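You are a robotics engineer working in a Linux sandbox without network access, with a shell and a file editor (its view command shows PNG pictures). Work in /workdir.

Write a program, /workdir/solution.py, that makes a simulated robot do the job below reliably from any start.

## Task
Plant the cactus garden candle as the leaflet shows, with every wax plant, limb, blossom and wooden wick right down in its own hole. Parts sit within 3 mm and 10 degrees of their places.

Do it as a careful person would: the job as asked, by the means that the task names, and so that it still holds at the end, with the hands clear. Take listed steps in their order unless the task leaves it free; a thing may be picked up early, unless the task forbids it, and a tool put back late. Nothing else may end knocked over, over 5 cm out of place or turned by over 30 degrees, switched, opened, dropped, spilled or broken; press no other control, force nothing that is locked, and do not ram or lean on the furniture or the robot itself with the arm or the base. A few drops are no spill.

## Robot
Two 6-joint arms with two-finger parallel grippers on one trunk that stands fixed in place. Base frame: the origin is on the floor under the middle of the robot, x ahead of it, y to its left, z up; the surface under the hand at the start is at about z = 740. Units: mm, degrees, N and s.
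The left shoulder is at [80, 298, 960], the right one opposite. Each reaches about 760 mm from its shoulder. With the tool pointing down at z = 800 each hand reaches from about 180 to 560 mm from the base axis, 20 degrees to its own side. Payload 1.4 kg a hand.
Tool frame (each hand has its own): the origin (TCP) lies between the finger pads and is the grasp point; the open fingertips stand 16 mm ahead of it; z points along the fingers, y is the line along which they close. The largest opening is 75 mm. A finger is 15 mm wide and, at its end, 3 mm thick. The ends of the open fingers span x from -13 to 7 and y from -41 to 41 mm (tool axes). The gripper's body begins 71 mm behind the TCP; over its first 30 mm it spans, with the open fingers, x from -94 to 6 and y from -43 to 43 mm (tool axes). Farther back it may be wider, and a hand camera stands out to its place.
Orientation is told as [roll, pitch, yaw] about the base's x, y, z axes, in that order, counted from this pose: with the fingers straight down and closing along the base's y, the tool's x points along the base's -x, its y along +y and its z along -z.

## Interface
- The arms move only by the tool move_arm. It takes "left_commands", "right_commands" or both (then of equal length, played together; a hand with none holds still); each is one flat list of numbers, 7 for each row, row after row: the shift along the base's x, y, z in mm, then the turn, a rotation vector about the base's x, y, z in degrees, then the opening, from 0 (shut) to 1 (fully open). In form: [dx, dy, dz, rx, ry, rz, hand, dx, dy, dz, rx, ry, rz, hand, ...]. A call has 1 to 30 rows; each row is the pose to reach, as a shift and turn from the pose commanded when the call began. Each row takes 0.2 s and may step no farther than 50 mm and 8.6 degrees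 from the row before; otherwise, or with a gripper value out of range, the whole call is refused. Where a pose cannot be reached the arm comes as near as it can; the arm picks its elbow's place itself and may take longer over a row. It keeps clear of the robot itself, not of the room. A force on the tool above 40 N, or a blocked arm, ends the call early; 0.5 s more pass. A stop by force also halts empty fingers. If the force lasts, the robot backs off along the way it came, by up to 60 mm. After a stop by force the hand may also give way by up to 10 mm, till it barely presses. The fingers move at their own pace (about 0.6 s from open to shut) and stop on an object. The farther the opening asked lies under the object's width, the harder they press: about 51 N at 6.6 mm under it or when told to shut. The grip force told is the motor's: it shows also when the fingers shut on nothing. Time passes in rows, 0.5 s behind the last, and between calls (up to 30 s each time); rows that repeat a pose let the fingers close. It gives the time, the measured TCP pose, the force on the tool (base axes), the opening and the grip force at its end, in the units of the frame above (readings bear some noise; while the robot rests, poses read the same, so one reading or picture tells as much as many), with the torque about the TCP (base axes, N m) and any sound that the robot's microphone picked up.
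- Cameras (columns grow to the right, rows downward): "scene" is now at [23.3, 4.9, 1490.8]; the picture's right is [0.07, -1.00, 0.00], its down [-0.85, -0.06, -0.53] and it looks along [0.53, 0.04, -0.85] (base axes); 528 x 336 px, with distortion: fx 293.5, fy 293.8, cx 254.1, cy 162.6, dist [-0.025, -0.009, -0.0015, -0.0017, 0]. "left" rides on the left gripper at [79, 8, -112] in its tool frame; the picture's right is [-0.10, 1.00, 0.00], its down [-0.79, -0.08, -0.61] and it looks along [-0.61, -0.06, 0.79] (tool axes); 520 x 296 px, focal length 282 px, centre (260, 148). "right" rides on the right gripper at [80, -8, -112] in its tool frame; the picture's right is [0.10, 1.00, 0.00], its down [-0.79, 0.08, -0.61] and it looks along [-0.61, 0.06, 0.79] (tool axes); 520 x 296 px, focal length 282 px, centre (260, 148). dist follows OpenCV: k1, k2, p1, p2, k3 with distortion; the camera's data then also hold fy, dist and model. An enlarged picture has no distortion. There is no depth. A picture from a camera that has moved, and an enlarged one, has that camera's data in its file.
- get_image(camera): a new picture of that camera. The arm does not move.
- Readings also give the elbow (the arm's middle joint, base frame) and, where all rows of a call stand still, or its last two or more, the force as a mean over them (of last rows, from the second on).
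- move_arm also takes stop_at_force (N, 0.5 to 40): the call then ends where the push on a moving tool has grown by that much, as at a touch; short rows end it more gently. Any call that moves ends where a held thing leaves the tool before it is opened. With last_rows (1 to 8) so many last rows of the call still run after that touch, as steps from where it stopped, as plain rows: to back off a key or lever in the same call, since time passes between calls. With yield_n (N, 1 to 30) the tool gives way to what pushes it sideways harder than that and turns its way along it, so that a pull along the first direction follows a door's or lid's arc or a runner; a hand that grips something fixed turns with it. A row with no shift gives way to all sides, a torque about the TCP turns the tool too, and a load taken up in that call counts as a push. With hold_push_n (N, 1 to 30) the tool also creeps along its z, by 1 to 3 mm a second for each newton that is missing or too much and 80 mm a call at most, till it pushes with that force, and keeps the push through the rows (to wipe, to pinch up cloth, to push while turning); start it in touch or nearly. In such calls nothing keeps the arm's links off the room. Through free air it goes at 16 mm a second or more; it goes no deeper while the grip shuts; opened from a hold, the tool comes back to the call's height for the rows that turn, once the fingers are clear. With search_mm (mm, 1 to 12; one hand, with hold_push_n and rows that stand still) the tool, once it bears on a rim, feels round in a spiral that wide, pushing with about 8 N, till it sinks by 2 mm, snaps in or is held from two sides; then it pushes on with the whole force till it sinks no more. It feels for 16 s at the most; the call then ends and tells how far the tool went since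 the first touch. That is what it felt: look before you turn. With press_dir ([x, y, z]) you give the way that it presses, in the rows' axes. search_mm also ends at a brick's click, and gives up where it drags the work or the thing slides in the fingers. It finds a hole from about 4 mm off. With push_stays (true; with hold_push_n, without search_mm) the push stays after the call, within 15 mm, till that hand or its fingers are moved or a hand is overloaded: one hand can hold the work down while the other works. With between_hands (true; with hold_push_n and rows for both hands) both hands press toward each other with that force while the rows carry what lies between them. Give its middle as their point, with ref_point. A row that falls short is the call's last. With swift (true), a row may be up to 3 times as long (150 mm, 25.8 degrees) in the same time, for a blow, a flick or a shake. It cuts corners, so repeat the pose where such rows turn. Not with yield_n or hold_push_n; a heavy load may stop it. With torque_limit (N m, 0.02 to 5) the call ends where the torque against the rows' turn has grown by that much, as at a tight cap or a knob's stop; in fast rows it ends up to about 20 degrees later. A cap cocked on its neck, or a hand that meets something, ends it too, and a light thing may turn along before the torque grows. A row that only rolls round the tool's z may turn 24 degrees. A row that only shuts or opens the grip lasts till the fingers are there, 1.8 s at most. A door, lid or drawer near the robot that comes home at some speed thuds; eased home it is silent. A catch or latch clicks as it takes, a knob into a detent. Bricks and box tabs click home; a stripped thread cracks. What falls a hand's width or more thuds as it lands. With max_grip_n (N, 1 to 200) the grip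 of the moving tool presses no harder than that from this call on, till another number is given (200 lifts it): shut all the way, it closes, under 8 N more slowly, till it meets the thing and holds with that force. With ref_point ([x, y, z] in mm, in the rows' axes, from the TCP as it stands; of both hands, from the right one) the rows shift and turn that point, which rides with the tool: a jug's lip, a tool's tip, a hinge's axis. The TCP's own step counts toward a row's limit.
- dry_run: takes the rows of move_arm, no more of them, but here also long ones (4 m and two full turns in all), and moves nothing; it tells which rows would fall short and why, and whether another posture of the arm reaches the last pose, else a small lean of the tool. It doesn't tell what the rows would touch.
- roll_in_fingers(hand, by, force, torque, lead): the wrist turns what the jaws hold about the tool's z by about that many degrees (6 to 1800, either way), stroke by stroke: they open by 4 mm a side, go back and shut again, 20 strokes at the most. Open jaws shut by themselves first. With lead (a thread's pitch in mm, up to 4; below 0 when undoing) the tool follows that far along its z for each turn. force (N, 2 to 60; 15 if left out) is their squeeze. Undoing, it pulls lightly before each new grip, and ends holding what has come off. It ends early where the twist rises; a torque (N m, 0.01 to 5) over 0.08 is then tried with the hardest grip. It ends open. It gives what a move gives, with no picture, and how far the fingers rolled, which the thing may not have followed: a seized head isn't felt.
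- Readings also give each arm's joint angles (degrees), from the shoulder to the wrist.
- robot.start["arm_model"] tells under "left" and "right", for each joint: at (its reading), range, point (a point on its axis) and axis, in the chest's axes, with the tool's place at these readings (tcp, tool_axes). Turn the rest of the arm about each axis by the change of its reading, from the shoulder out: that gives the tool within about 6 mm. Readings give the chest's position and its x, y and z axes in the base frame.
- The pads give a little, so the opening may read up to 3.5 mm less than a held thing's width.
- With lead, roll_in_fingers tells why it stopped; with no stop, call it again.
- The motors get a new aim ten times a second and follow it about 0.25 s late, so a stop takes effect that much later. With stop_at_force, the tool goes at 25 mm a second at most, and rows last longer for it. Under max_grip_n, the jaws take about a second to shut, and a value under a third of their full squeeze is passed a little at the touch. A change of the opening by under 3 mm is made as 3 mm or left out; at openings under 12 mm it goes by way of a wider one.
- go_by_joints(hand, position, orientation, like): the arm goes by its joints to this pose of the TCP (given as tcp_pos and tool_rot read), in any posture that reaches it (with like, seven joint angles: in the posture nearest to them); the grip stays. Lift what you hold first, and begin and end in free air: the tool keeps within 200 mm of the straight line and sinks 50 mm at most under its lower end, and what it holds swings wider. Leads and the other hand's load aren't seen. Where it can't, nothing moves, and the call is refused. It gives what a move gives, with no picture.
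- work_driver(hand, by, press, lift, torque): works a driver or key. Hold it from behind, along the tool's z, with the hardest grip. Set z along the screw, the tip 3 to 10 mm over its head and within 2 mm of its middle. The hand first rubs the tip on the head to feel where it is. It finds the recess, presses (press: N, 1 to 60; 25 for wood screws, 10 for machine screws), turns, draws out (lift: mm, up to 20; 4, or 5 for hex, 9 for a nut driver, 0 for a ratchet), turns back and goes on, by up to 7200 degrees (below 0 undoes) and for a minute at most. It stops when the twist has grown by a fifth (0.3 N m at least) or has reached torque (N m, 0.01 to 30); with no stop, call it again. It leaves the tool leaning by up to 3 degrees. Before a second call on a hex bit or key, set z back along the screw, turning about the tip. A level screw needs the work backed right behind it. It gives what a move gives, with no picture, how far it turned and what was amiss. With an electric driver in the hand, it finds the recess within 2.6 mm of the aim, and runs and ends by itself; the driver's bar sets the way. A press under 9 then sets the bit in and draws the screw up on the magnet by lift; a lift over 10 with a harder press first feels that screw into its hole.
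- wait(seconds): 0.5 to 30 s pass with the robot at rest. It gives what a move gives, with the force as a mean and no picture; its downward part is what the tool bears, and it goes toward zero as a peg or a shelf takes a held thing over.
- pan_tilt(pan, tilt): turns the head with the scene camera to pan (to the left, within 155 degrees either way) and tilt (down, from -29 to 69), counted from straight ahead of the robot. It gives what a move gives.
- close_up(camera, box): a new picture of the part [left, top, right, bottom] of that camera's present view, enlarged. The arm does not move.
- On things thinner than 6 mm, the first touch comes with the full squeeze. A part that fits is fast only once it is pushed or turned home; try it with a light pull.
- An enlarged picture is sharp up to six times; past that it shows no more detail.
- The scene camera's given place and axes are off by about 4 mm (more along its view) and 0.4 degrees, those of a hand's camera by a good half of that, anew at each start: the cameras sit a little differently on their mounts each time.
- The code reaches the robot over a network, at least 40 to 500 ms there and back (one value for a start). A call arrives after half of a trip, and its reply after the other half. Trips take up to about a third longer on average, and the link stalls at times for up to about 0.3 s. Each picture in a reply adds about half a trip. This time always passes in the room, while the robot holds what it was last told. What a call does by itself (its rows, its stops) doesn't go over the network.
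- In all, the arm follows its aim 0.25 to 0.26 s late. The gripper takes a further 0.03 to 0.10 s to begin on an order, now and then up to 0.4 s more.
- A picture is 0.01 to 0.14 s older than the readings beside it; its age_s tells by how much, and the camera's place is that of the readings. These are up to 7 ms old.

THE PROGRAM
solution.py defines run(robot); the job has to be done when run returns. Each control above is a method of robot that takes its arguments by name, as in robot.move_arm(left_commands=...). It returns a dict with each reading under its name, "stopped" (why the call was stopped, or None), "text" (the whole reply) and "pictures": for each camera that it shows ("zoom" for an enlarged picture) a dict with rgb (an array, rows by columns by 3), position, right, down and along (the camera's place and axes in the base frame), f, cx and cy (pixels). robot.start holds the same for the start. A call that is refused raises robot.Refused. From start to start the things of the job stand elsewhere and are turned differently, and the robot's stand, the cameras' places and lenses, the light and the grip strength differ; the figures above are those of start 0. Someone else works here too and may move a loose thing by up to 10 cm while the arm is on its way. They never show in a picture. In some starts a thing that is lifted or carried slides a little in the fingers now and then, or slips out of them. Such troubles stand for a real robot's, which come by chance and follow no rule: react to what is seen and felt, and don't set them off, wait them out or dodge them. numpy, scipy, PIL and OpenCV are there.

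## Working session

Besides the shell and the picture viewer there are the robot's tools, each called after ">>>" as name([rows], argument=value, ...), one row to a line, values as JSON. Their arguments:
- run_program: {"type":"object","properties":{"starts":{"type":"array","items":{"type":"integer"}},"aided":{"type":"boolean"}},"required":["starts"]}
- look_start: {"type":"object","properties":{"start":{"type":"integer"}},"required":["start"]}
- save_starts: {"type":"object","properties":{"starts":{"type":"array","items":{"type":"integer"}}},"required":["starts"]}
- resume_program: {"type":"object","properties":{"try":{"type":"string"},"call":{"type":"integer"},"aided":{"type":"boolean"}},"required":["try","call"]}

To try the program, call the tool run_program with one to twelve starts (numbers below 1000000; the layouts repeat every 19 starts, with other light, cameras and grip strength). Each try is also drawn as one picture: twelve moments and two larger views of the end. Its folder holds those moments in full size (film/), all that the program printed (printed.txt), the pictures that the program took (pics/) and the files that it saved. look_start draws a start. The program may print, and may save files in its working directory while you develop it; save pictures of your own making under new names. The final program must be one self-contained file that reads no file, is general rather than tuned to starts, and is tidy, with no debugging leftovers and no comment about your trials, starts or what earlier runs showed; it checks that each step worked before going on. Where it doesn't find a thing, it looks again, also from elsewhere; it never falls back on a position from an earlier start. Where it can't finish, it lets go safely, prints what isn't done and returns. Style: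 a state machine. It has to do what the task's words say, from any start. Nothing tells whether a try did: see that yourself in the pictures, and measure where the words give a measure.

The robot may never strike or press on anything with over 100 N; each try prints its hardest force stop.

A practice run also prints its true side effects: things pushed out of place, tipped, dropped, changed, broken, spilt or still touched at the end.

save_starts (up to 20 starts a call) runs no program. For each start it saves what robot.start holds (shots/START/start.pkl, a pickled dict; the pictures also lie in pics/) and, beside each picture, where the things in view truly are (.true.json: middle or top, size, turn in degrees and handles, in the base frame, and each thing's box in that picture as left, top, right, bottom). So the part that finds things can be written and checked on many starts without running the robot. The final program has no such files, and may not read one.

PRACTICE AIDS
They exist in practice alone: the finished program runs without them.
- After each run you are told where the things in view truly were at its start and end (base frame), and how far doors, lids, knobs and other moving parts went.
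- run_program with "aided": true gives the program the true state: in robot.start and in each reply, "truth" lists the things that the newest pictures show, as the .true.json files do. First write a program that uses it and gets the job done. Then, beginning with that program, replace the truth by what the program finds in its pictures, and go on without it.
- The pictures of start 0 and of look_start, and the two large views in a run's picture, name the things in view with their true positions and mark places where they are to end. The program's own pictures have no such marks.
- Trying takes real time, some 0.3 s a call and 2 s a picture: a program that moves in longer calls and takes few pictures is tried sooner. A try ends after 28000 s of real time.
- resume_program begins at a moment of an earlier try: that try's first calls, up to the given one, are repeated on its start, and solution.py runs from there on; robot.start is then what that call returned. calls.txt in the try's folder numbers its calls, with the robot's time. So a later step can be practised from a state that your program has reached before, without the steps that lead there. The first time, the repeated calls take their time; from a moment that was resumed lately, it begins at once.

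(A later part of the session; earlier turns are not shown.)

```bash
cd /workdir && export OMP_NUM_THREADS=1 && grep -n -A22 "^pick @333" runs/039_start84/trace.txt | cut -c1-260; sed -n 333,346p runs/039_start84/calls.txt | cut -c1-400; cat src/50_robot.py
```

```text
59:pick @333 t408 cpu80 green trunk right cost 6.3 lean 8 w 53 at [-222.  123.  762.] tilt 91
60-    r creep [1.2 1.5 2.5] gap  F [0.5, -0.6, 0.4]
61-   refit#7 green trunk True FAR agree 0.83 clash 0.00 spill 0.00 moved [ 0.4  2.  -5. ] [-8.9  1.9 -1.2] r(0.4)[-0. -0.]
62-    r creep [0.7 1.4 2.6] gap  F [-2.6, -2.1, -0.1]
63-    r creep [ 0.2  0.4 -0. ] gap  F [-0.2, 0.4, 0.5]
64-    closed right 51.4 19.3
65-   !! stopped in row 5 (right hand): the held thing left the tool; the commanded pose is now the measured one []
66-    anchor right 0.0
67-   TROUBLE the right arm did not get through: stopped in row 5 (right hand): the held thing left the tool; the commanded pose is now the measured one
68-recover @344 t436 cpu80 
69-take_stock @345 t438 cpu80 
70-   !! None ['heard: thud']
71-   holes 12.0 shift 0.1
72-choose @448 t575 cpu85 
73-take_stock @448 t575 cpu85 
74-   holes 12.0 shift 0.2
75-choose @547 t706 cpu89 
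76-pick @547 t706 cpu92 lime large pad right cost 10.5 lean 23 w 14 at [  40. -201.  763.] tilt 2
77-    r creep [-0.9  1.2 -0.5] gap  F [0.3, -0.3, 1.6]
78-   refit#8 lime large pad True agree 0.82 clash 0.00 spill 0.00 moved [-0.1 -0.2 -0.1] [-0.  -0.2  0.8] r(0.4)[-0.  -0.1] s(1.0)[-0.1 -0. ]
79-    r creep [-0.9 -0.1 -0.2] gap  F [3.9, 0.6, -0.6]
80-    closed right 13.7 21.2
81-    withdraw True 30
333 409.1 s close_up
334 416.2 s move_arm
335 416.4 s dry_run
336 422.0 s move_arm
337 424.7 s move_arm
338 424.9 s get_image
339 425.2 s close_up
340 428.1 s move_arm
341 430.9 s move_arm
342 432.2 s move_arm
343 434.9 s move_arm
344 435.8 s go_by_joints
345 437.5 s wait
346 437.8 s dry_run


# ---------------------------------------------------------------- the robot
FRICTION = np.array([0.15, 0.4, 0.3, 0.25, 0.25, 0.2])
# The joints' stiffness in N mm for each square degree.
STIFFNESS = np.array([80, 80, 80, 20, 10, 10]) * 1000 * np.radians(1) ** 2
FULL_OPENING, STANDOFF, LIFT = 75.0, 38.0, 32.0
LEVERS = np.array([11, 11, 8, 5, 3.5, 2.5])


class Trouble(Exception):
    """A step did not go as planned."""


class Link:
    """The line to the robot. It keeps the latest readings and the board's place."""

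    def __init__(self, robot):
        self.robot, self.readings = robot, dict(robot.start)
        self.tools = {hand: read_pose(self.readings, hand) for hand in SIDE}
        self.base = np.eye(4)
        self.free = np.ones(len(MARKS), bool)

    def call(self, name, **arguments):
        reply = getattr(self.robot, name)(**arguments)
        self.readings.update(reply)
        self.tools.update({hand: read_pose(reply, hand) for hand in SIDE if hand + "_tcp_pos" in reply})
        return reply

    def enlarge(self, camera, wide, middle, zoom):
        half = wide.size / 2 / np.clip(zoom, 1, 6)
        middle = np.clip(middle, half, wide.size - half)
        box = [float(v) for v in (*(middle - half), *(middle + half))]
        picture = self.call("close_up", camera=camera, box=box)["pictures"]["zoom"]
        return View(picture, wide.pose @ inverse(wide.given) @ given_pose(picture), wide.cast)


class Head:
    """The scene camera."""

    def __init__(self, link):
        self.link = link
        self.calibration = Calibration(self.cameras, [8, 8, 6, 0.8, 0.8, 0.8], [0.2, 0.2, 0.2, 0.01, 0.01, 0.01])
        self.wide = None

    def cameras(self, given, errors):
        T = self.link.base @ given
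        return frame(twist(errors)[..., :3, :3] @ T[:3, :3], T[:3, 3] + errors[..., :3])

    def turn(self, pan, tilt):
        self.link.call("pan_tilt", pan=pan, tilt=tilt)
        picture = self.link.call("get_image", camera="scene")["pictures"]["scene"]
        self.wide = View(picture, given_pose(picture))

    def look(self, X, zoom, learn=False):
        self.wide.pose = self.cameras(self.wide.given, self.calibration.errors)
        view = self.link.enlarge("scene", self.wide, self.wide.project(X), zoom)
        if learn:
            self.calibration.learn(view.given, view, self.link.free)
            view.pose = self.cameras(view.given, self.calibration.errors)
        return view


def tool_of_camera(R, mount, ray, X, distance):
    """Tool frames of the turns R whose camera has X on a ray of its own."""
    return frame(R, X - R @ (mount[:3, 3] + distance * mount[:3, :3] @ ray))


def fall_risk(X):
    """Grows with the height of places, and as they near the table's front edge."""
    return (-170 - X[..., 0]).clip(0) + 0.3 * (X[..., 2] - 880).clip(0)


def in_sight(camera, X, share):
    """Whether a place lies within a share of the field of a hand's camera."""
    Y = apply(inverse(camera), X)
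    return (np.abs(Y[:2]) < share * Y[2] * np.array([0.92, 0.52])).all()


class Hand:
    """An arm with its gripper and camera. Frames are true ones, joints are as read."""

    def __init__(self, link, name):
        self.link, self.name, self.other = link, name, None
        self.aim, self.opening = self.joints(), FULL_OPENING
        self.part, self.hold, self.width = None, None, 0.0
        self.wide, self.cast, self.slack = None, 0j, 2.0
        self.lag, self.side, self.play = np.zeros(6), np.ones(6), np.zeros(18)
        self.mount = self.given_mount = inverse(link.tools[name]) @ given_pose(link.readings["pictures"][name])
        self.root = frame(p=[60, 300 * SIDE[name], 960])
        self.calibration = Calibration(self.cameras,
                                       [2, 2, 2, 2.5, 2.5, 3, 8, 8, 4, 0.7, 1.2, 1] + [0.3] * 6,
                                       [0.12, 0.08, 0.1, 0.18, 0.18, 0.12] + [0] * 12)

    def read(self, what):
        return self.link.readings[f"{self.name}_{what}"]

    def joints(self):
        return backward(self.name, self.link.tools[self.name])[0]

    def trailing(self):
        """How far the tool lies from its aim."""
        return apart(forward(self.name, self.aim), self.link.tools[self.name])[0]

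    def base(self, errors):
        return self.link.base @ self.root @ twist(errors[..., 6:12]) @ inverse(self.root)

    def errors(self):
        """The arm's lasting errors, and those that the last pictures showed in its present posture."""
        return self.calibration.errors + self.play

    def frames(self, q, errors=None):
        errors = self.errors() if errors is None else errors
        return self.base(errors) @ np.array(links(self.name, q + errors[..., :6]))

    def cameras(self, q, errors=None):
        errors = self.errors() if errors is None else errors
        return self.frames(q, errors)[-1] @ twist(errors[..., 12:]) @ self.mount

    def tool(self):
        return self.frames(self.joints())[-1]

    def body(self):
        frames = self.frames(self.joints())
        return list(zip(LINKS, frames)) + gripper(self.name, frames[-1], self.read("finger_gap"))

    def carry(self):
        """Keeps the pose of a held part up with the tool."""
        if self.part:
            self.part.pose = self.tool() @ self.hold

    def lose(self):
        """Takes in that the fingers no longer hold their part."""
        if self.part and not self.other.part:
            self.part.pose = None
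        self.part = None

    def mend(self, shift, slack):
        """Takes in that the tool truly lies by a shift from where it was thought to be, within a slack."""
        self.play[6:9] += shift @ self.link.base[:3, :3]
        self.slack = min(self.slack, slack)
        self.wide.pose = shifted(self.wide.pose, shift)
        self.carry()

    def in_view(self):
        """The solids of the gripper that its own camera can see."""
        return gripper(self.name, self.tool(), self.read("finger_gap"))[:7]

    def solve(self, T):
        """Joints for true tool frames, and the degrees that they keep from their ends."""
        errors = self.errors()
        q, margin = backward(self.name, inverse(self.base(errors)) @ T)
        q = q - errors[:6]
        return q, np.minimum(margin, np.minimum(q - LOW, HIGH - q).min(-1))

    def room(self, q, terrain, least=0, opening=None, body=None):
        """The tiers of margin that rows of joints keep from the terrain, the arm itself, and a body.

        Left to itself, it takes the gripper as it is, with its load, and the other arm for the body.
        """
        frames, (points, needs) = self.frames(q), gripper_points(self.name, self.opening if opening is None else opening)
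        if opening is None and self.part:
            cloud = PART_CLOUDS[self.part.kind]
            points, needs = np.vstack([points, apply(self.hold, cloud.points)]), np.r_[needs, cloud.needs]
        if body is None:
            body = self.other.body() + (self.other.part.body() if self.other.part not in (None, self.part) else [])
        X, needs = apply(frames[-1], points), np.maximum(needs, np.reshape(least, (-1, 1))) + np.zeros((len(q), 1), int)
        tiers = terrain.room(X, needs)
        clear = tiers > 0
        frames, X, needs = frames[:, clear], X[clear], needs[clear]
        upper, *lower = [apply(T, cloud.points) for T, cloud in zip(frames, LINK_CLOUDS)]
        lower = np.concatenate(lower, axis=1)
        itself = np.minimum(room_from(apply(inverse(frames[0]), X), 5, [(LINKS[0], np.eye(4))]),
                            room_from(X, 5, [(SHOULDER, self.link.base @ self.root)]))
        itself[(np.abs(upper[..., 1]) > WALLS).any(1)] = 0
        tiers[clear] = np.min([tiers[clear], 2 * itself, terrain.room(lower, np.array(5)), room_from(X, needs, body),
                               room_from(np.concatenate([upper, lower], axis=1), 5, body)], axis=0)
        return tiers

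    def aloof(self, q):
        """Whether rows of joints leave the other arm room to work."""
        *frames, tools = self.frames(q)
        X = [apply(T, cloud.points) for T, cloud in zip(frames, LINK_CLOUDS)]
        X.append(apply(tools, gripper_points(self.name, self.opening)[0]))
        return room_from(np.concatenate(X, axis=1), 9, self.other.body()) > 0

    def route(self, goal, terrain):
        """A short and clear path of joints to the goal that the robot accepts, or None.

        It leads through stations: first a few over and behind its ends, then ever more that are strewn about.
        """
        def cost(a, b):
            length = np.linalg.norm((b - a) * LEVERS)
            q = np.linspace(a, b, int(length / 8) + 2)
            places = self.frames(q)[-1][:, :3, 3]
            from_ends = cdist(places, ends[:, :3, 3])
            tiers = self.room(q, terrain, (from_ends.min(1) / 7).astype(int).clip(0, 4))
            if (tiers[from_ends[:, 0] > 20] == 0).any():
                return np.inf
            risks = 0.3 * (835 - places[:, 2]).clip(0) + (0.3 * fall_risk(places) if self.part else 0)
            return 25 + length + (np.array([400, 80, 30, 6, 0])[tiers] + risks).sum()

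        if self.room(goal[None], terrain)[0] == 0:
            return None
        ends, chance = self.frames(np.array([self.aim, goal]))[-1], np.random.default_rng(0)
        ways = (25 * UP, 55 * UP, 100 * UP, -40 * ends[:, :3, 2], 30 * UP - 80 * ends[:, :3, 2])
        q, margin = self.solve(np.concatenate([shifted(ends, way) for way in ways]))
        stations, known, refusals = np.vstack([self.aim, goal, q[margin > 2]]), {}, 0
        for count in (0, 150, 500):
            if count:
                spreads = chance.uniform(5, 50, (count, 1)) * [0.8, 0.6, 0.6, 1, 1, 1]
                q = np.clip(self.aim + chance.random((count, 1)).round(1) * (goal - self.aim)
                            + spreads * chance.normal(size=(count, 6)), LOW + 8, HIGH - 8)
                stations = np.vstack([stations, q[self.room(q, terrain, 4) > 1]])
            costs = 25 + cdist(stations * LEVERS, stations * LEVERS)
            far = costs > np.sort(costs, axis=1)[:, :13][:, -1:]
            costs[far & far.T] = np.inf
            for (i, j), value in known.items():
                costs[i, j] = value
            while len(known) < 150 + count and refusals < 8:
                before, path = dijkstra(costs, indices=0, return_predecessors=True)[1], [1]
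                while path[0] > 0:
                    path.insert(0, before[path[0]])
                if path[0] < 0:
                    break
                legs = list(zip(path, path[1:]))
                new = [leg for leg in legs if leg not in known]
                if not new and self.accepts(self.rows(stations[path[1:]])):
                    return list(stations[path[1:]])
                refusals += not new
                leg = (new or [max(legs, key=known.get)])[-1]
                costs[leg] = known[leg] = cost(*stations[list(leg)]) if new else np.inf
        return None

    def commands(self, rows):
        origin, numbers, turn = forward(self.name, self.aim), [], np.zeros(3)
        for T in forward(self.name, np.array(rows)):
            short = np.degrees(rotvec(T[:3, :3] @ origin[:3, :3].T))
            turn = min(short, short - 360 * unit(short + 1e-9), key=lambda v: np.linalg.norm(v - turn))
            numbers += [*(T[:3, 3] - origin[:3, 3]), *turn, self.opening / FULL_OPENING]
        return {self.name + "_commands": [float(v) for v in numbers]}

    def accepts(self, rows):
        try:
            reply = self.link.call("dry_run", **self.commands(rows[::-(len(rows) // 30 + 1)][:30][::-1]))
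        except self.link.robot.Refused:
            return False
        return "fall short" not in reply["text"]

    def send(self, rows, **options):
        """Plays rows of joints; raises Trouble if the arm does not get through them."""
        self.wide, self.slack = None, max(self.slack, 1.0)
        for batch in np.split(np.array(rows), range(30, len(rows), 30)):
            reply = self.link.call("move_arm", **self.commands(batch), **options)
            short = re.search(r"out of reach.*?row (\d+)", reply["text"])
            self.aim = self.joints() if reply["stopped"] else batch[int(short[1]) - 1 if short else -1]
            self.carry()
            if reply["stopped"] or short:
                self.anchor()
                raise Trouble(f"the {self.name} arm did not get through: {reply['stopped'] or 'out of reach'}")

    def anchor(self):
        """Has the robot aim at the pose that it measures, with the elbow bent the usual way."""
        q, like = self.joints(), list(self.read("joint angles"))
        like[3] = max(like[3], float(LOW[2]))
        with suppress(self.link.robot.Refused):
            self.link.call("go_by_joints", hand=self.name, position=self.read("tcp_pos"),
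                           orientation=self.read("tool_rot"), like=like)
            self.aim = q

    def rows(self, path, step=44.0):
        """Divides a path of joints into rows that the robot accepts."""
        rows = [self.aim]
        for goal in np.clip(path, LOW, HIGH):
            count = 1
            while True:
                piece = np.linspace(rows[-1], goal, count + 1)
                frames = forward(self.name, piece)
                if all(d < step and a < 8 for d, a in map(apart, frames, frames[1:])):
                    break
                count += 1 + count // 6
            rows += list(piece[1:])
        return rows[1:]

    def travel(self, path):
        """Follows a path at speed, and eases into its corners and its end."""
        eased = []
        for start, goal in zip([self.aim] + path, path):
            length = max(np.linalg.norm((goal - start) * LEVERS), 1)
            eased += [goal + (start - goal) * rest / length for rest in (24, 7, 0) if rest < length]
        self.lag, self.play, self.slack = np.zeros(6), np.zeros(18), 2.0
        self.send(self.rows(eased))
        if self.trailing() > 6.5:
            self.anchor()
            self.send(self.rows(path[-1:]))

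    def reach(self, goal, terrain):
        """Goes to some joints if there is a clear way."""
        path = self.route(goal, terrain) if np.abs(goal - self.aim).max() > 0.5 else []
        if path:
            self.travel(path)
        return path is not None

    def glide(self, shift, step=4.0):
        """Shifts the tool along a straight line, each joint led by as much as its friction holds it back."""
        start, count = self.joints(), int(np.linalg.norm(shift) / step) + 1
        line, margins = self.solve(shifted(np.array([self.tool()] * (count + 1)), np.linspace(0, shift, count + 1)))
        line = line[np.minimum.accumulate(margins) > 0]
        if len(line) > 1:
            lag = np.where(np.abs(line[-1] - start) > 0.15, np.sign(line[-1] - start) * FRICTION, self.aim - start)
            self.send(self.rows([(self.aim + start + lag) / 2, *(line + lag)]))

    def withdraw(self, terrain):
        """Takes a load out of a cramped place: up, or if that way is not clear, back along the fingers.

        A peg that sticks in its hole is worked loose, since a hard pull would drag the board. It tells whether the load came.
        """
        start, at = self.tool(), self.part.pose[:3, 3]
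        self.glide(12 * UP)
        for force in (1, 2, 3, 0):
            if self.tool()[2, 3] > start[2, 3] + 6.5 or self.trailing() < 7:
                break
            self.press(shifted(start, 10 * bool(force) * UP), at, -force, force)
        else:
            return False
        tool = self.tool()
        ways = np.array([(LIFT - 12) * UP, -STANDOFF * tool[:3, 2]])
        self.glide(ways[(self.room(self.solve(shifted(np.array([tool] * 2), ways))[0], terrain) > 0).argmax()])
        return True

    def creep(self, T, start, fresh=False):
        """Comes to T slowly from the shift `start`, each joint turning one known way, so that its friction repeats.

        It learns from each try, and gives the shift that is left.
        """
        goal, margin = self.solve(T)
        if margin < 0:
            raise Trouble(f"the {self.name} arm does not reach there")
        back = self.solve(shifted(T, start))[0] - goal
        if fresh:
            self.side = np.sign(np.where(np.abs(back) > 0.12, back, self.joints() - goal + 1e-9))
            self.lag = -self.side * FRICTION
        shares = (1, 1, 0.7, 0.5, 0.35, 0.25, 0.17, 0.1, 0.05, 0)
        self.send(self.rows([goal + self.lag + share * (back + 3 * self.side * FRICTION) for share in shares]))
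        self.lag += 0.85 * np.clip(goal - self.joints(), -0.5, 0.5)
        return T[:3, 3] - self.tool()[:3, 3]

    def creep_on(self, T):
        """Goes on from a creep to T, as slowly and with the same lead."""
        count = int(apart(T, self.tool())[0] / 1.2) + 2
        self.send(self.rows(np.linspace(self.aim, self.solve(T)[0] + self.lag, count + 1)[1:]))

    def press(self, T, at, force, sway=0.0):
        """Aims at T and presses down through the place `at`, which circles and turns to and fro by `sway` mm and degrees."""
        share = np.linspace(0, 1, 30 if sway else 5)
        swell, angle = sway * np.sqrt(np.sin(np.pi * share).clip(0)), 2 * np.pi * share
        turns = axis_turn(2, swell * np.sin(2 * angle))
        circle = swell[:, None] * np.c_[np.cos(3 * angle), np.sin(3 * angle), 0 * angle]
        q = self.solve(T)[0]
        levers = (apply(self.frames(q + np.eye(6))[-1] @ inverse(T), at)[:, 2] - at[2])
        rows = self.solve(frame(turns, at + circle - turns @ at) @ T)[0] - force * levers / STIFFNESS
        self.send(self.rows(rows + np.outer((1 - 5 * share).clip(0, 0.75), self.aim - rows[0])))

    def grip(self, opening, **options):
        if opening != self.opening:
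            self.opening = float(opening)
            self.send([self.aim], **options)

    def look(self):
        """A wide picture. The holes that it shows correct the places of the camera and the tool."""
        for _ in range(4):
            picture, before = self.link.call("get_image", camera=self.name)["pictures"][self.name], self.link.tools[self.name]
            self.link.tools[self.name] = given_pose(picture) @ inverse(self.given_mount)
            if apart(before, self.link.tools[self.name])[0] < 1:
                break
        q = self.joints()
        self.wide = View(picture, self.cameras(q), self.cast)
        errors, marks = self.calibration.learn(q, self.wide, self.link.free)
        if marks:
            self.play, self.slack = errors - self.calibration.errors, 0.4
        self.wide.pose = self.cameras(q)
        self.carry()

    def zoom(self, X, radius):
        zoom = self.wide.size[1] / 2 / (radius * self.wide.scale(X))
        view = self.link.enlarge(self.name, self.wide, self.wide.project(X), zoom)
        view.hand, view.slack = self, self.slack * max(np.linalg.norm(X - view.eye) / 300, 1)
        return view

    def find_fingers(self, views):
        """Learns where the camera truly sits, from what stays dark in like views before several grounds."""
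        tool, gap = self.tool(), self.read("finger_gap")
        view, body = views[-1], gripper(self.name, np.eye(4), gap)
        tips = [Solid(apply(pose, solid.corners)) for solid, pose in (body[0], body[3])]
        near = silhouette(view, [(solid, tool) for solid in tips], 5)
        rest = silhouette(view, [(solid, tool @ pose) for solid, pose in body[1:3] + body[4:]], 2)
        grey = cv2.GaussianBlur(np.max([view.rgb.max(2) for view in views], axis=0), (0, 0), 0.6)
        dark = grey < cv2.threshold(grey[near], 0, 1, cv2.THRESH_OTSU)[0]
        view.slack = 0.01
        fit = Fit(tips, [Sight(view, dark & near, ~dark, rest)], tool, tool, [3, 3, 3, 0.05, 0.05, 0.05], 4)
        if fit.clash < 0.03:
            self.mount = inverse(fit.pose) @ tool @ self.mount

    def lookouts(self, X, distances):
        """Joints from which the camera faces X, with the camera's frames."""
        heading, lean, roll = np.meshgrid(np.arange(-135, 136, 15), np.arange(-12, 100, 11), (-80, -40, 0, 40, 80))
        R = tool_turn(heading.ravel(), lean.ravel(), roll.ravel())
        tools = np.concatenate([tool_of_camera(R, self.mount, unit(np.array([0, down, 1])), X, distance)
                                for down in (0, -0.3) for distance in distances])
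        q, margin = self.solve(tools)
        good = (margin > 10) & (np.abs(q[:, 4]) < 70) & (tools[:, 2, 3] > TABLE + 50)
        return q[good], tools[good] @ self.mount

    def marks_in_view(self, cameras):
        Y = apply(inverse(cameras), MARKS[self.link.free])
        steep = (cameras[:, None, 2, 3] - MARKS[self.link.free, 2]) > 0.28 * np.linalg.norm(Y, axis=-1)
        return (steep & (np.abs(Y[..., :2]) < Y[..., 2:] * [0.88, 0.5]).all(-1) & (Y[..., 2] < 520)
                & ((Y[..., 1] < -0.1 * Y[..., 2]) | (np.abs(Y[..., 0]) < 0.2 * Y[..., 2]))).sum(1)
```

View /workdir/runs/039_start84/film.png

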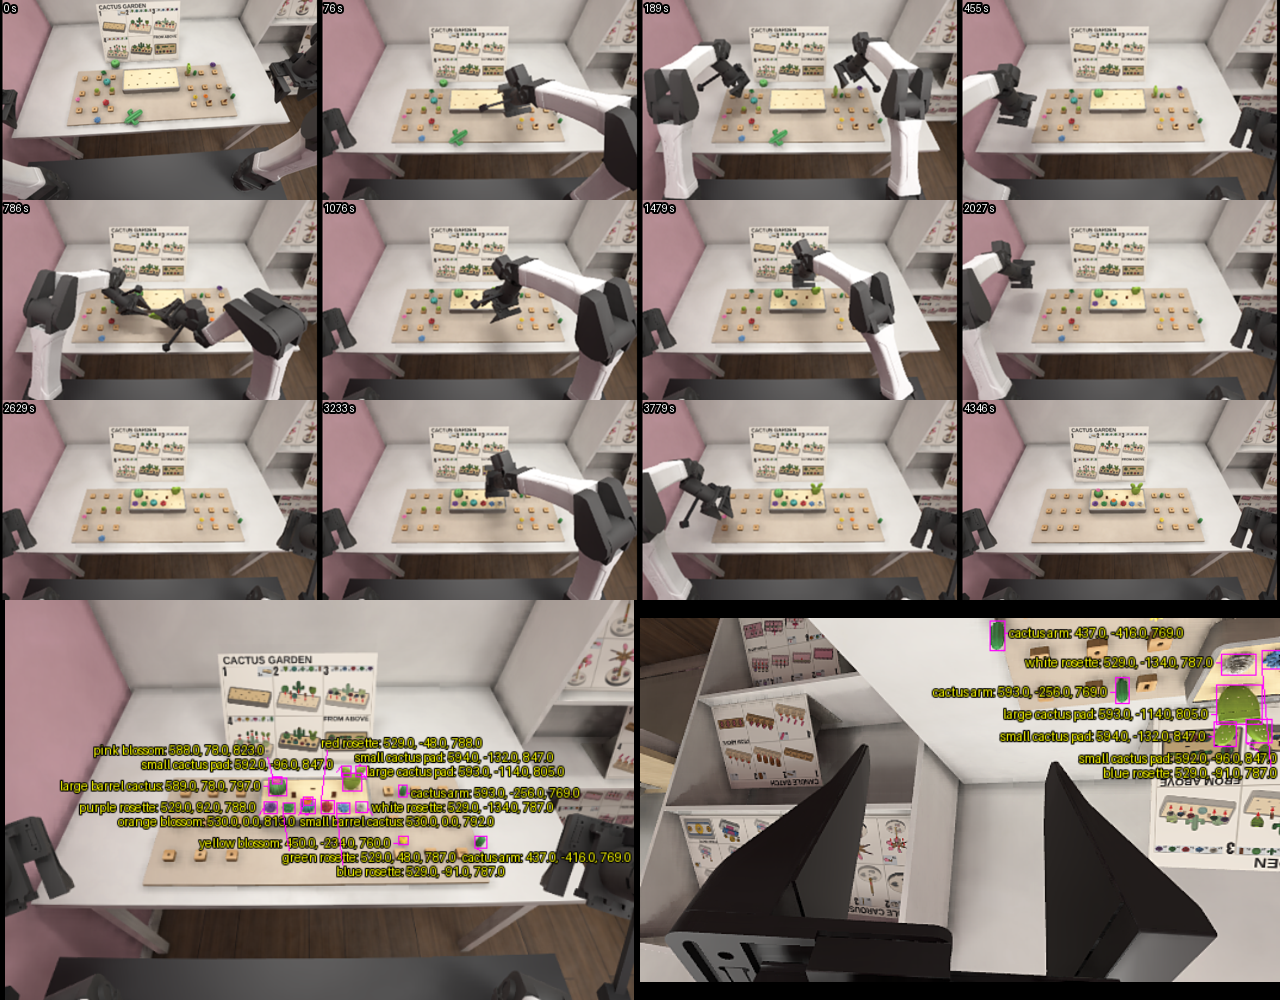

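```bash
cd /workdir && export OMP_NUM_THREADS=1 && cat src/65_grasps.py src/70_plan.py; ls runs/039_start84/pics | sed -n 1,400p | grep -E "^(33[0-9]|34[0-9])" | tr '\n' ' '; ls runs/039_start84/film
```

```text
# ------------------------------------------------------------------- grasps
def pinch(z, width, flaw=0.0, yaw=90, tilt=0, x=0.0):
    """A place on a part where the fingers can close: its middle, its line, its width, and what speaks against it."""
    return np.array([x, 0, z]), (axis_turn(2, yaw) @ axis_turn(1, tilt))[:, 0], width, flaw


PEG_PINCH = pinch(-4.5, 6, 1.5)
PINCHES = {
    "large barrel": [pinch(15.5, 49.5, abs(tilt) / 15, tilt=tilt) for tilt in (0, -20, 20, -40, 40)] + [PEG_PINCH],
    "small barrel": [pinch(11.5, 37.2, abs(tilt) / 15, tilt=tilt) for tilt in (0, -20, 20, -40, 40)] + [PEG_PINCH],
    "trunk": ([pinch(z, 25.4, abs(z - 45) / 30, yaw) for z in (7, 12, 28, 42, 51, 56, 63, 71) for yaw in range(0, 180, 30)]
              + [pinch(z, 53.2, 0.8, 0, x=x) for x, z in ((-14, 21), (14, 49))]
              + [pinch(z, 17, 2, yaw, x=x) for x, z in ((-32, 34), (32, 46)) for yaw in range(0, 180, 45)]),
    "large pad": [pinch(z, 14) for z in (18, 31, 44)] + [pinch(z, 48, 0.6, 0) for z in (30, 42)],
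    "small pad": ([pinch(z, 10.4, abs(z - 17) / 12, x=0.31 * z) for z in (10, 17, 25)]
                  + [pinch(z, 24, 2.5, 0, 15, 0.31 * z) for z in (15, 20)]),
    "wick": [pinch(z, width, flaw, yaw) for z in (-6, 0, 6, 12, 18) for width, flaw, yaw in ((2, 0, 90), (12, 0.8, 0))],
    "arm": [pinch(z, 17, abs(z - 14) / 15) for z in (6, 13, 19)] + [PEG_PINCH],
    "blossom": [pinch(4.5, 22.5), pinch(5.5, 22.5, 0.4), PEG_PINCH],
    "leafy rosette": [pinch(7.5, 31), PEG_PINCH],
    "pale rosette": [pinch(7.5, 31), PEG_PINCH],
    "plump rosette": [pinch(6.5, 31), PEG_PINCH],
    "rose": [pinch(9.5, 31), PEG_PINCH],
}
# Where a pinch may lie on the finger pads, as x and z of the tool, and what speaks against it.
BITES = [(-1, 7, 0.0), (0, 10, 0.4), (1.5, 11.5, 1.1), (2.5, 12.5, 2.2)]
TAKING, LEAVING, LEAST_OPENING = 7.0, 3.5, 13.0
CRAMP = np.array([np.inf, 2.5, 1.2, 0.5, 0.0])


def opened(width, more):
    return np.clip(width + more, LEAST_OPENING, FULL_OPENING)


def backed(tools, distance):
    return shifted(tools, -distance * tools[..., :3, 2])


def spins_of(kind):
    return SPINS[36 if SYMMETRY[kind] == 36 else 1]


class Grasps:
    """Frames of the tool in a part's frame, each with the width between the fingers and a cost."""

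    def __init__(self, tools, widths, costs):
        self.tools, self.widths, self.costs = np.array(tools), np.array(widths, float), np.array(costs, float)

    def __len__(self):
        return len(self.costs)

    def dearer(self, more):
        """Those that are still possible with some more cost."""
        costs = self.costs + more
        return Grasps(*(values[np.isfinite(costs)] for values in (self.tools, self.widths, costs)))


def fitting(kind, grasps):
    """The grasps in which the gripper keeps clear of the part itself, also on its way in."""
    clear, body = np.ones(len(grasps), bool), [(solid, np.eye(4)) for solid in SOLIDS[kind]]
    for more, distance in ((3, 0), (TAKING, 8), (TAKING, 16), (TAKING, 26)):
        for rows in np.array_split(np.flatnonzero(clear), len(clear) // 500 + 1):
            points, _ = gripper_points("left", grasps.widths[rows] + more)
            clear[rows] = room_from(apply(backed(grasps.tools[rows], distance), points), 0, body) > 0
    return grasps.dearer(np.where(clear, 0, np.inf))


@cache
def grasps_of(kind):
    """All usual grasps of a kind of part, apart from the turns of a round one about its axis."""
    found = []
    for middle, line, width, flaw in PINCHES[kind]:
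        for y in (line,) if SYMMETRY[kind] == 36 else (line, -line):
            z = unit(y * y[2] - UP)
            turns = np.column_stack([np.cross(y, z), y, z]) @ axis_turn(1, np.arange(0, 360, 7.5))
            found += [(frame(R, middle - R @ [x, 0, depth]), width, flaw + risk)
                      for R in turns for x, depth, risk in BITES[:2 if SIZES[kind] > 70 else None]]
    return fitting(kind, Grasps(*zip(*found)))


def odd_grasps(kind, pose, chance, count=60000):
    """Grasps at random near the pinches of a part at a pose: askew, off their middles, and out to the fingers' ends."""
    k = chance.integers(len(PINCHES[kind]), size=count)
    middles, lines, widths, flaws = (np.array(values)[k] for values in zip(*PINCHES[kind]))
    heading, lean, roll, depth, off = chance.uniform((-90, 0, -130, 7, -3), (90, 75, 130, 14.5, 3), (count, 5)).T
    R = pose[:3, :3].T @ tool_turn(heading, lean, roll)
    cos = np.abs(np.einsum("ni,sij,nj->ns", R[..., 1], spins_of(kind)[:, :3, :3], lines, optimize=True)).max(1)
    skew = np.degrees(np.arccos(cos.clip(0, 1)))
    tools = frame(R, middles + np.outer(off, UP) - R[..., 0] * (depth[:, None] / 2 - 4.5) - R[..., 2] * depth[:, None])
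    return Grasps(tools, widths, flaws).dearer(np.where(skew < 25, skew / 8 + np.abs(off) / 2 + (depth / 3.5 - 2) ** 2, np.inf))


# ----------------------------------------------------------------- planning
BY_SEAT, BY_HANDOVER, DEAD_END = 3.5, 4.5, 30.0


def strain(q, margin):
    """The cost of postures that come near the ends of the joints."""
    bend = np.abs(q[..., 4])
    costs = (14 - margin).clip(0) / 5 + (8 - margin).clip(0) + (bend - 55).clip(0) / 15
    return np.where((margin > 3) & (bend < 78), costs, np.inf)


@dataclass(eq=False)
class Way:
    """How a part gets on from a grasp: into a hole, or at the joints `meeting` into a grasp of the other hand."""
    cost: float = np.inf
    hand: Hand = None
    grasp: np.ndarray = None
    width: float = 0.0
    target: np.ndarray = None
    meeting: np.ndarray = None
    next_grasp: np.ndarray = None
    next_width: float = 0.0


def cheapest(ways):
    return min(ways, key=lambda way: way.cost, default=Way())


class Planner:
    """Finds the cheapest way of one part to one of some poses, each of which has a cost of its own.

    After failures the costs of the grasps are shuffled, so that other ones get their turn.
    """

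    def __init__(self, room, part, goals, failures):
        self.room, self.part, self.goals = room, part, goals
        self.terrain, self.spins, grasps = room.terrain(part), spins_of(part.kind), grasps_of(part.kind)
        self.chance = np.random.default_rng(failures)
        self.grasps = grasps.dearer(min(1.5 * failures, 6) * self.chance.random(len(grasps)) ** 0.5)

    def access(self, hand, pose, grasps, more):
        """The cost of each grasp on the part at a pose, with the way in and out, and the part's best spin for it."""
        poses = pose @ self.spins
        tools, openings = poses @ grasps.tools[:, None], opened(grasps.widths, more)
        costs = strain(*hand.solve(tools))
        g, s = np.nonzero(np.isfinite(costs))
        for rows in np.array_split(np.arange(len(g)), len(g) // 1500 + 1):
            points, needs = gripper_points(hand.name, openings[g[rows]])
            costs[g[rows], s[rows]] += CRAMP[self.terrain.room(apply(tools[g[rows], s[rows]], points), needs)]
        costs += 0.004 * np.abs(hand.solve(tools)[0][..., 4:]).sum(-1)
        costs[np.argsort(np.argsort(costs, axis=1), axis=1) > 2] = np.inf
        for distance, rise in ((STANDOFF, 0), (0, LIFT), (0, 0), (14, 0), (0, 12)):
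            g, s = np.nonzero(np.isfinite(costs))
            q, margin = hand.solve(shifted(backed(tools[g, s], distance), rise * UP))
            tiers = hand.room(q, self.terrain, 0, (openings if distance else (grasps.widths - 2).clip(0))[g], [])
            costs[g, s] += 0.15 * (strain(q, margin) + CRAMP[tiers])
        return costs.min(1), poses[costs.argmin(1)]

    def placing(self, hand, grasps, targets):
        """The cost of putting the part down from each grasp, and the pose to put it in."""
        best, poses = np.full(len(grasps), np.inf), np.zeros((len(grasps), 4, 4))
        for target, extra in targets:
            costs, spun = self.access(hand, shifted(target, 1.5 * UP), grasps, LEAVING)
            better = costs + extra < best
            best[better], poses[better] = costs[better] + extra, shifted(spun[better], -1.5 * UP)
        return best, poses

    def picking(self, hand, pose, grasps):
        """The grasps that can take the part from a pose, turned as they have to be."""
        costs, spun = self.access(hand, pose, grasps, TAKING)
        return Grasps(inverse(pose) @ spun @ grasps.tools, grasps.widths, grasps.costs).dearer(costs)

    def finishing(self, hand, targets):
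        return self.grasps.dearer(self.placing(hand, self.grasps, targets)[0])

    def free_stands(self):
        return [seat for seat in SEATS[self.part.kind] if seat[2, 3] < WAX and self.room.fits(self.part, seat)]

    def stopovers(self):
        """Seats from which the part can be taken to its goal, with the cost of that."""
        last = {hand: self.finishing(hand, self.goals) for hand in self.room.hands}
        seats = [seat for seat in self.free_stands()
                 if self.part not in self.room.lying() or not same_place(self.part.kind, seat, self.part.pose, 6, 30)]
        seats.sort(key=lambda seat: max(apart(seat, self.room.link.base @ hand.root)[0] for hand in last))
        costs = [min(self.picking(hand, seat, grasps).costs.min(initial=np.inf) for hand, grasps in last.items())
                 for seat in seats[:6]]
        return [(seat, cost + BY_SEAT) for seat, cost in zip(seats, costs) if cost < np.inf]

    def direct(self, hand, held, targets):
        costs, poses = self.placing(hand, held, targets)
        if not np.isfinite(costs).any():
            return Way()
        k = (costs + held.costs).argmin()
        return Way(costs[k] + held.costs[k], hand, held.tools[k], held.widths[k], poses[k])

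    def pairs(self, giver, held, taken):
        """Pairs of grasps that leave each other room, cheapest first: their cost, their numbers, and the second one as spun."""
        chance = np.random.default_rng(0)
        i, j = (np.argsort(grasps.costs + chance.random(len(grasps)))[:600] for grasps in (held, taken))
        axes = self.spins[:, :3, :3] @ taken.tools[j, None, :3, 2:3]
        cos = np.einsum("ia,jsa->ijs", held.tools[i, :3, 2], axes[..., 0])
        rank = (held.costs[i, None, None] + taken.costs[j, None] + 3 * chance.random(cos.shape, np.float32)
                + np.where(cos < 0.55, 2 * cos.clip(0), np.inf))
        a, b, s = np.unravel_index(np.argsort(rank, axis=None)[:min(6000, np.isfinite(rank).sum())], rank.shape)
        i, j, spun = i[a], j[b], self.spins[s] @ taken.tools[j[b]]
        tiers = np.full(len(i), TIERS)
        for one, two in ((0, TAKING), (TAKING, 0)):
            sides = [(giver.name, held.tools[i], held.widths[i] + one), (giver.other.name, spun, taken.widths[j] + two)]
            for (name, tools, openings), (other, frames, gap) in (sides, sides[::-1]):
                for rows in np.array_split(np.flatnonzero(tiers), 6):
                    points, needs = gripper_points(name, openings[rows])
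                    X = apply(inverse(frames[rows]) @ tools[rows], points)
                    tiers[rows] = np.minimum(tiers[rows], room_from_gripper(X, np.maximum(needs, 2), other, gap[rows]))
        costs = held.costs[i] + taken.costs[j] + 1.3 * CRAMP[tiers]
        return [(costs[k], i[k], j[k], spun[k]) for k in np.argsort(costs) if tiers[k]]

    def postures(self, hand):
        """Joints and tool frames with which a hand can offer a part in front of the trough."""
        turns = tool_turn(*(grid.ravel() for grid in np.meshgrid(
            np.arange(-150, 151, 15), np.arange(5, 111, 13), np.arange(-180, 180, 20))))
        places = apply(self.room.link.base, [(x, y, z) for x, z in ((370, 910), (430, 850), (470, 900)) for y in (-70, 0, 70)])
        tools = frame(turns[:, None], places).reshape(-1, 4, 4)
        q, margin = hand.solve(tools)
        costs = np.where(margin > 8, strain(q, margin) + fall_risk(tools[:, :3, 3]) / 25, np.inf)
        good = np.isfinite(costs)
        costs = costs[good] - 0.2 * np.minimum(hand.marks_in_view(tools[good] @ hand.mount), 3)
        return q[good], tools[good], costs

    def meeting(self, giver, postures, grasp, width, next_grasp, next_width):
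        """The cost and the giver's joints of the best posture for a handover."""
        q, tools, costs = postures
        taker, poses = giver.other, tools @ inverse(grasp)
        (at, margin), (before, spare) = (taker.solve(backed(poses @ next_grasp, distance)) for distance in (0, STANDOFF))
        away, rest = giver.solve(backed(tools, STANDOFF))
        costs = costs + strain(at, margin - 4) + 0.3 * strain(before, spare - 2) + 0.3 * strain(away, rest)
        best = np.argsort(costs)[:min(120, np.isfinite(costs).sum())]
        for hand, joints, gap in ((giver, q, width), (taker, at, next_width), (taker, before, next_width), (giver, away, width)):
            best = best[hand.room(joints[best], self.terrain, 5, opened(gap, TAKING), []) > 1]
        best = best[self.terrain.room(apply(poses[best], PART_CLOUDS[self.part.kind].points), 5) > 2]
        costs[best] -= 0.3 * np.minimum(taker.marks_in_view(taker.cameras(before[best])), 3)
        for k in best[np.argsort(costs[best])][:8]:
            if all(hand.room(joints[k:k + 1], self.terrain, 5, gap, list(zip(LINKS, hand.other.frames(others[k]))))[0] > 1
                   for hand, joints, others, gap in ((taker, at, q, next_width), (giver, q, at, width))):
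                return costs[k] + 1.5, q[k]
        return np.inf, None

    def handovers(self, giver, held, taken, count):
        """The cheapest ways to pass the part from some grasps of a hand to some of the other one."""
        if not len(held) or not len(taken):
            return []
        ways, postures, tried = [], self.postures(giver), []
        for cost, i, j, spun in self.pairs(giver, held, taken):
            offset = inverse(held.tools[i]) @ spun
            key = np.r_[offset[:3, :3].ravel(), held.tools[i, 2, :3] * (count > 10)]
            if tried and np.linalg.norm(tried - key, axis=1).min() < 0.25:
                continue
            tried.append(key)
            more, q = self.meeting(giver, postures, held.tools[i], held.widths[i], spun, taken.widths[j])
            if q is not None:
                ways.append(Way(cost + more + BY_HANDOVER, giver, held.tools[i], held.widths[i], None, q, spun, taken.widths[j]))
            if len(ways) == count or len(tried) == 150:
                break
        return ways

    def best(self, sources):
        """The cheapest way from some grasps of each hand, trying the roundabout ones only if they can pay."""
        sources = {hand: held for hand, held in sources.items() if len(held)}
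        least = min((held.costs.min() for held in sources.values()), default=np.inf)
        way, targets = cheapest(self.direct(hand, held, self.goals) for hand, held in sources.items()), self.goals
        if way.cost > least + BY_SEAT + 2:
            targets = self.goals + self.stopovers()
            way = cheapest([way] + [self.direct(hand, held, targets[len(self.goals):]) for hand, held in sources.items()])
        if way.cost > least + BY_HANDOVER + 4:
            way = cheapest([way] + [found for hand, held in sources.items()
                                    for found in self.handovers(hand, held, self.finishing(hand.other, targets), 6)])
        if way.cost > least + 2 * BY_HANDOVER + 6:
            for hand, held in sources.items():
                back = self.handovers(hand.other, self.grasps, self.finishing(hand, targets), 40)
                between = Grasps([w.grasp for w in back], [w.width for w in back], [w.cost for w in back])
                way = cheapest([way] + self.handovers(hand, held, between, 6))
        return way

    def from_rest(self):
        return self.best({hand: self.picking(hand, self.part.pose, self.grasps) for hand in self.room.hands})

    def from_hand(self, hand, planned):
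        """The way on from the grasp as it is seen, or else as it was planned, if that is much the same."""
        near = same_place(self.part.kind, hand.hold, inverse(planned), 4, 8)
        grasps = Grasps([inverse(hand.hold), planned], [hand.width] * 2, [0, 3 if near else np.inf])
        return self.best({hand: grasps.dearer(0)})

    def to_stand(self, hand):
        """The way to put a held part back into a free stand."""
        return self.direct(hand, Grasps([inverse(hand.hold)], [hand.width], [0]), [(seat, 0) for seat in self.free_stands()])

    def rescue(self):
        """A way to take a part that has no usual way, if need be with the fingers brushing the ground."""
        pose, sources = self.part.pose, {}
        for hand in self.room.hands:
            found = []
            for _ in range(8):
                grasps = odd_grasps(self.part.kind, pose, self.chance)
                grasps = grasps.dearer(strain(*hand.solve(pose @ grasps.tools)))
                for distance, give in ((0, 4), (0, 2), (0, 0), (14, 2), (STANDOFF, 0)):
                    q, margin = hand.solve(shifted(backed(pose @ grasps.tools, distance), give * UP))
                    tiers = np.concatenate([hand.room(q[rows], self.terrain, 0, opened(grasps.widths[rows], TAKING), [])
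                                            for rows in np.array_split(np.arange(len(q)), len(q) // 1000 + 1)])
                    cramp = CRAMP[tiers].clip(0, np.inf if distance or give == 4 else 4)
                    grasps = grasps.dearer(np.where(margin > 0, cramp * (0.3 if distance else 1), np.inf))
                grasps = fitting(self.part.kind, grasps)
                found += zip(grasps.tools, grasps.widths, grasps.costs)
            if found:
                sources[hand] = Grasps(*zip(*sorted(found, key=lambda entry: entry[2])[:300]))
        takings = [Way(held.costs[0] + DEAD_END, hand, held.tools[0], held.widths[0]) for hand, held in sources.items()]
        return cheapest(takings + [self.best(sources)])

    def laying(self, hand):
        """The way to lay a held part down on a free spot in front of the trough, as low as it will lie."""
        R = tool_turn(*(grid.ravel() for grid in np.meshgrid(np.arange(-60, 61, 15), np.arange(0, 81, 10), np.arange(-110, 111, 20))))
        load = apply(hand.hold, PART_CLOUDS[self.part.kind].points) @ R.transpose(0, 2, 1)
        middles, gap = R @ apply(hand.hold, MIDDLES[self.part.kind]), opened(hand.width, LEAVING)
        lowest = np.minimum(load[..., 2].min(1), (R[:, 2] @ gripper_points(hand.name, gap)[0].T).min(1) - 4)
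        heights = middles[:, 2] - lowest
        ways = []
        for spot in [(x, y, BOARD) for x in (-150, -115) for y in range(-150, 151, 50)]:
            tools = frame(R, spot - np.c_[middles[:, :2], lowest])
            crowded = ground_at(spot + 15 * np.mgrid[-3:4, -3:4, :1].reshape(3, -1).T, self.terrain.heights) > BOARD
            costs = strain(*hand.solve(tools)) + heights / 3 + crowded.sum() + (lowest < load[..., 2].min(1) - 3) * 3
            best = np.argsort(costs)[:60]
            for way in (6 * UP, LIFT * UP, -STANDOFF * R[best, :, 2]):
                q, margin = hand.solve(shifted(tools[best], way))
                costs[best] += 0.3 * strain(q, margin) + CRAMP[hand.room(q, self.terrain, 0, gap, [])]
            k = best[costs[best].argmin()]
            ways.append(Way(costs[k], hand, target=tools[k] @ hand.hold))
        return cheapest(ways)
00_0s.png
01_76s.png
02_189s.png
03_455s.png
04_786s.png
05_1076s.png
06_1479s.png
07_2027s.png
08_2629s.png
09_3233s.png
10_3779s.png
11_4346s.png
```

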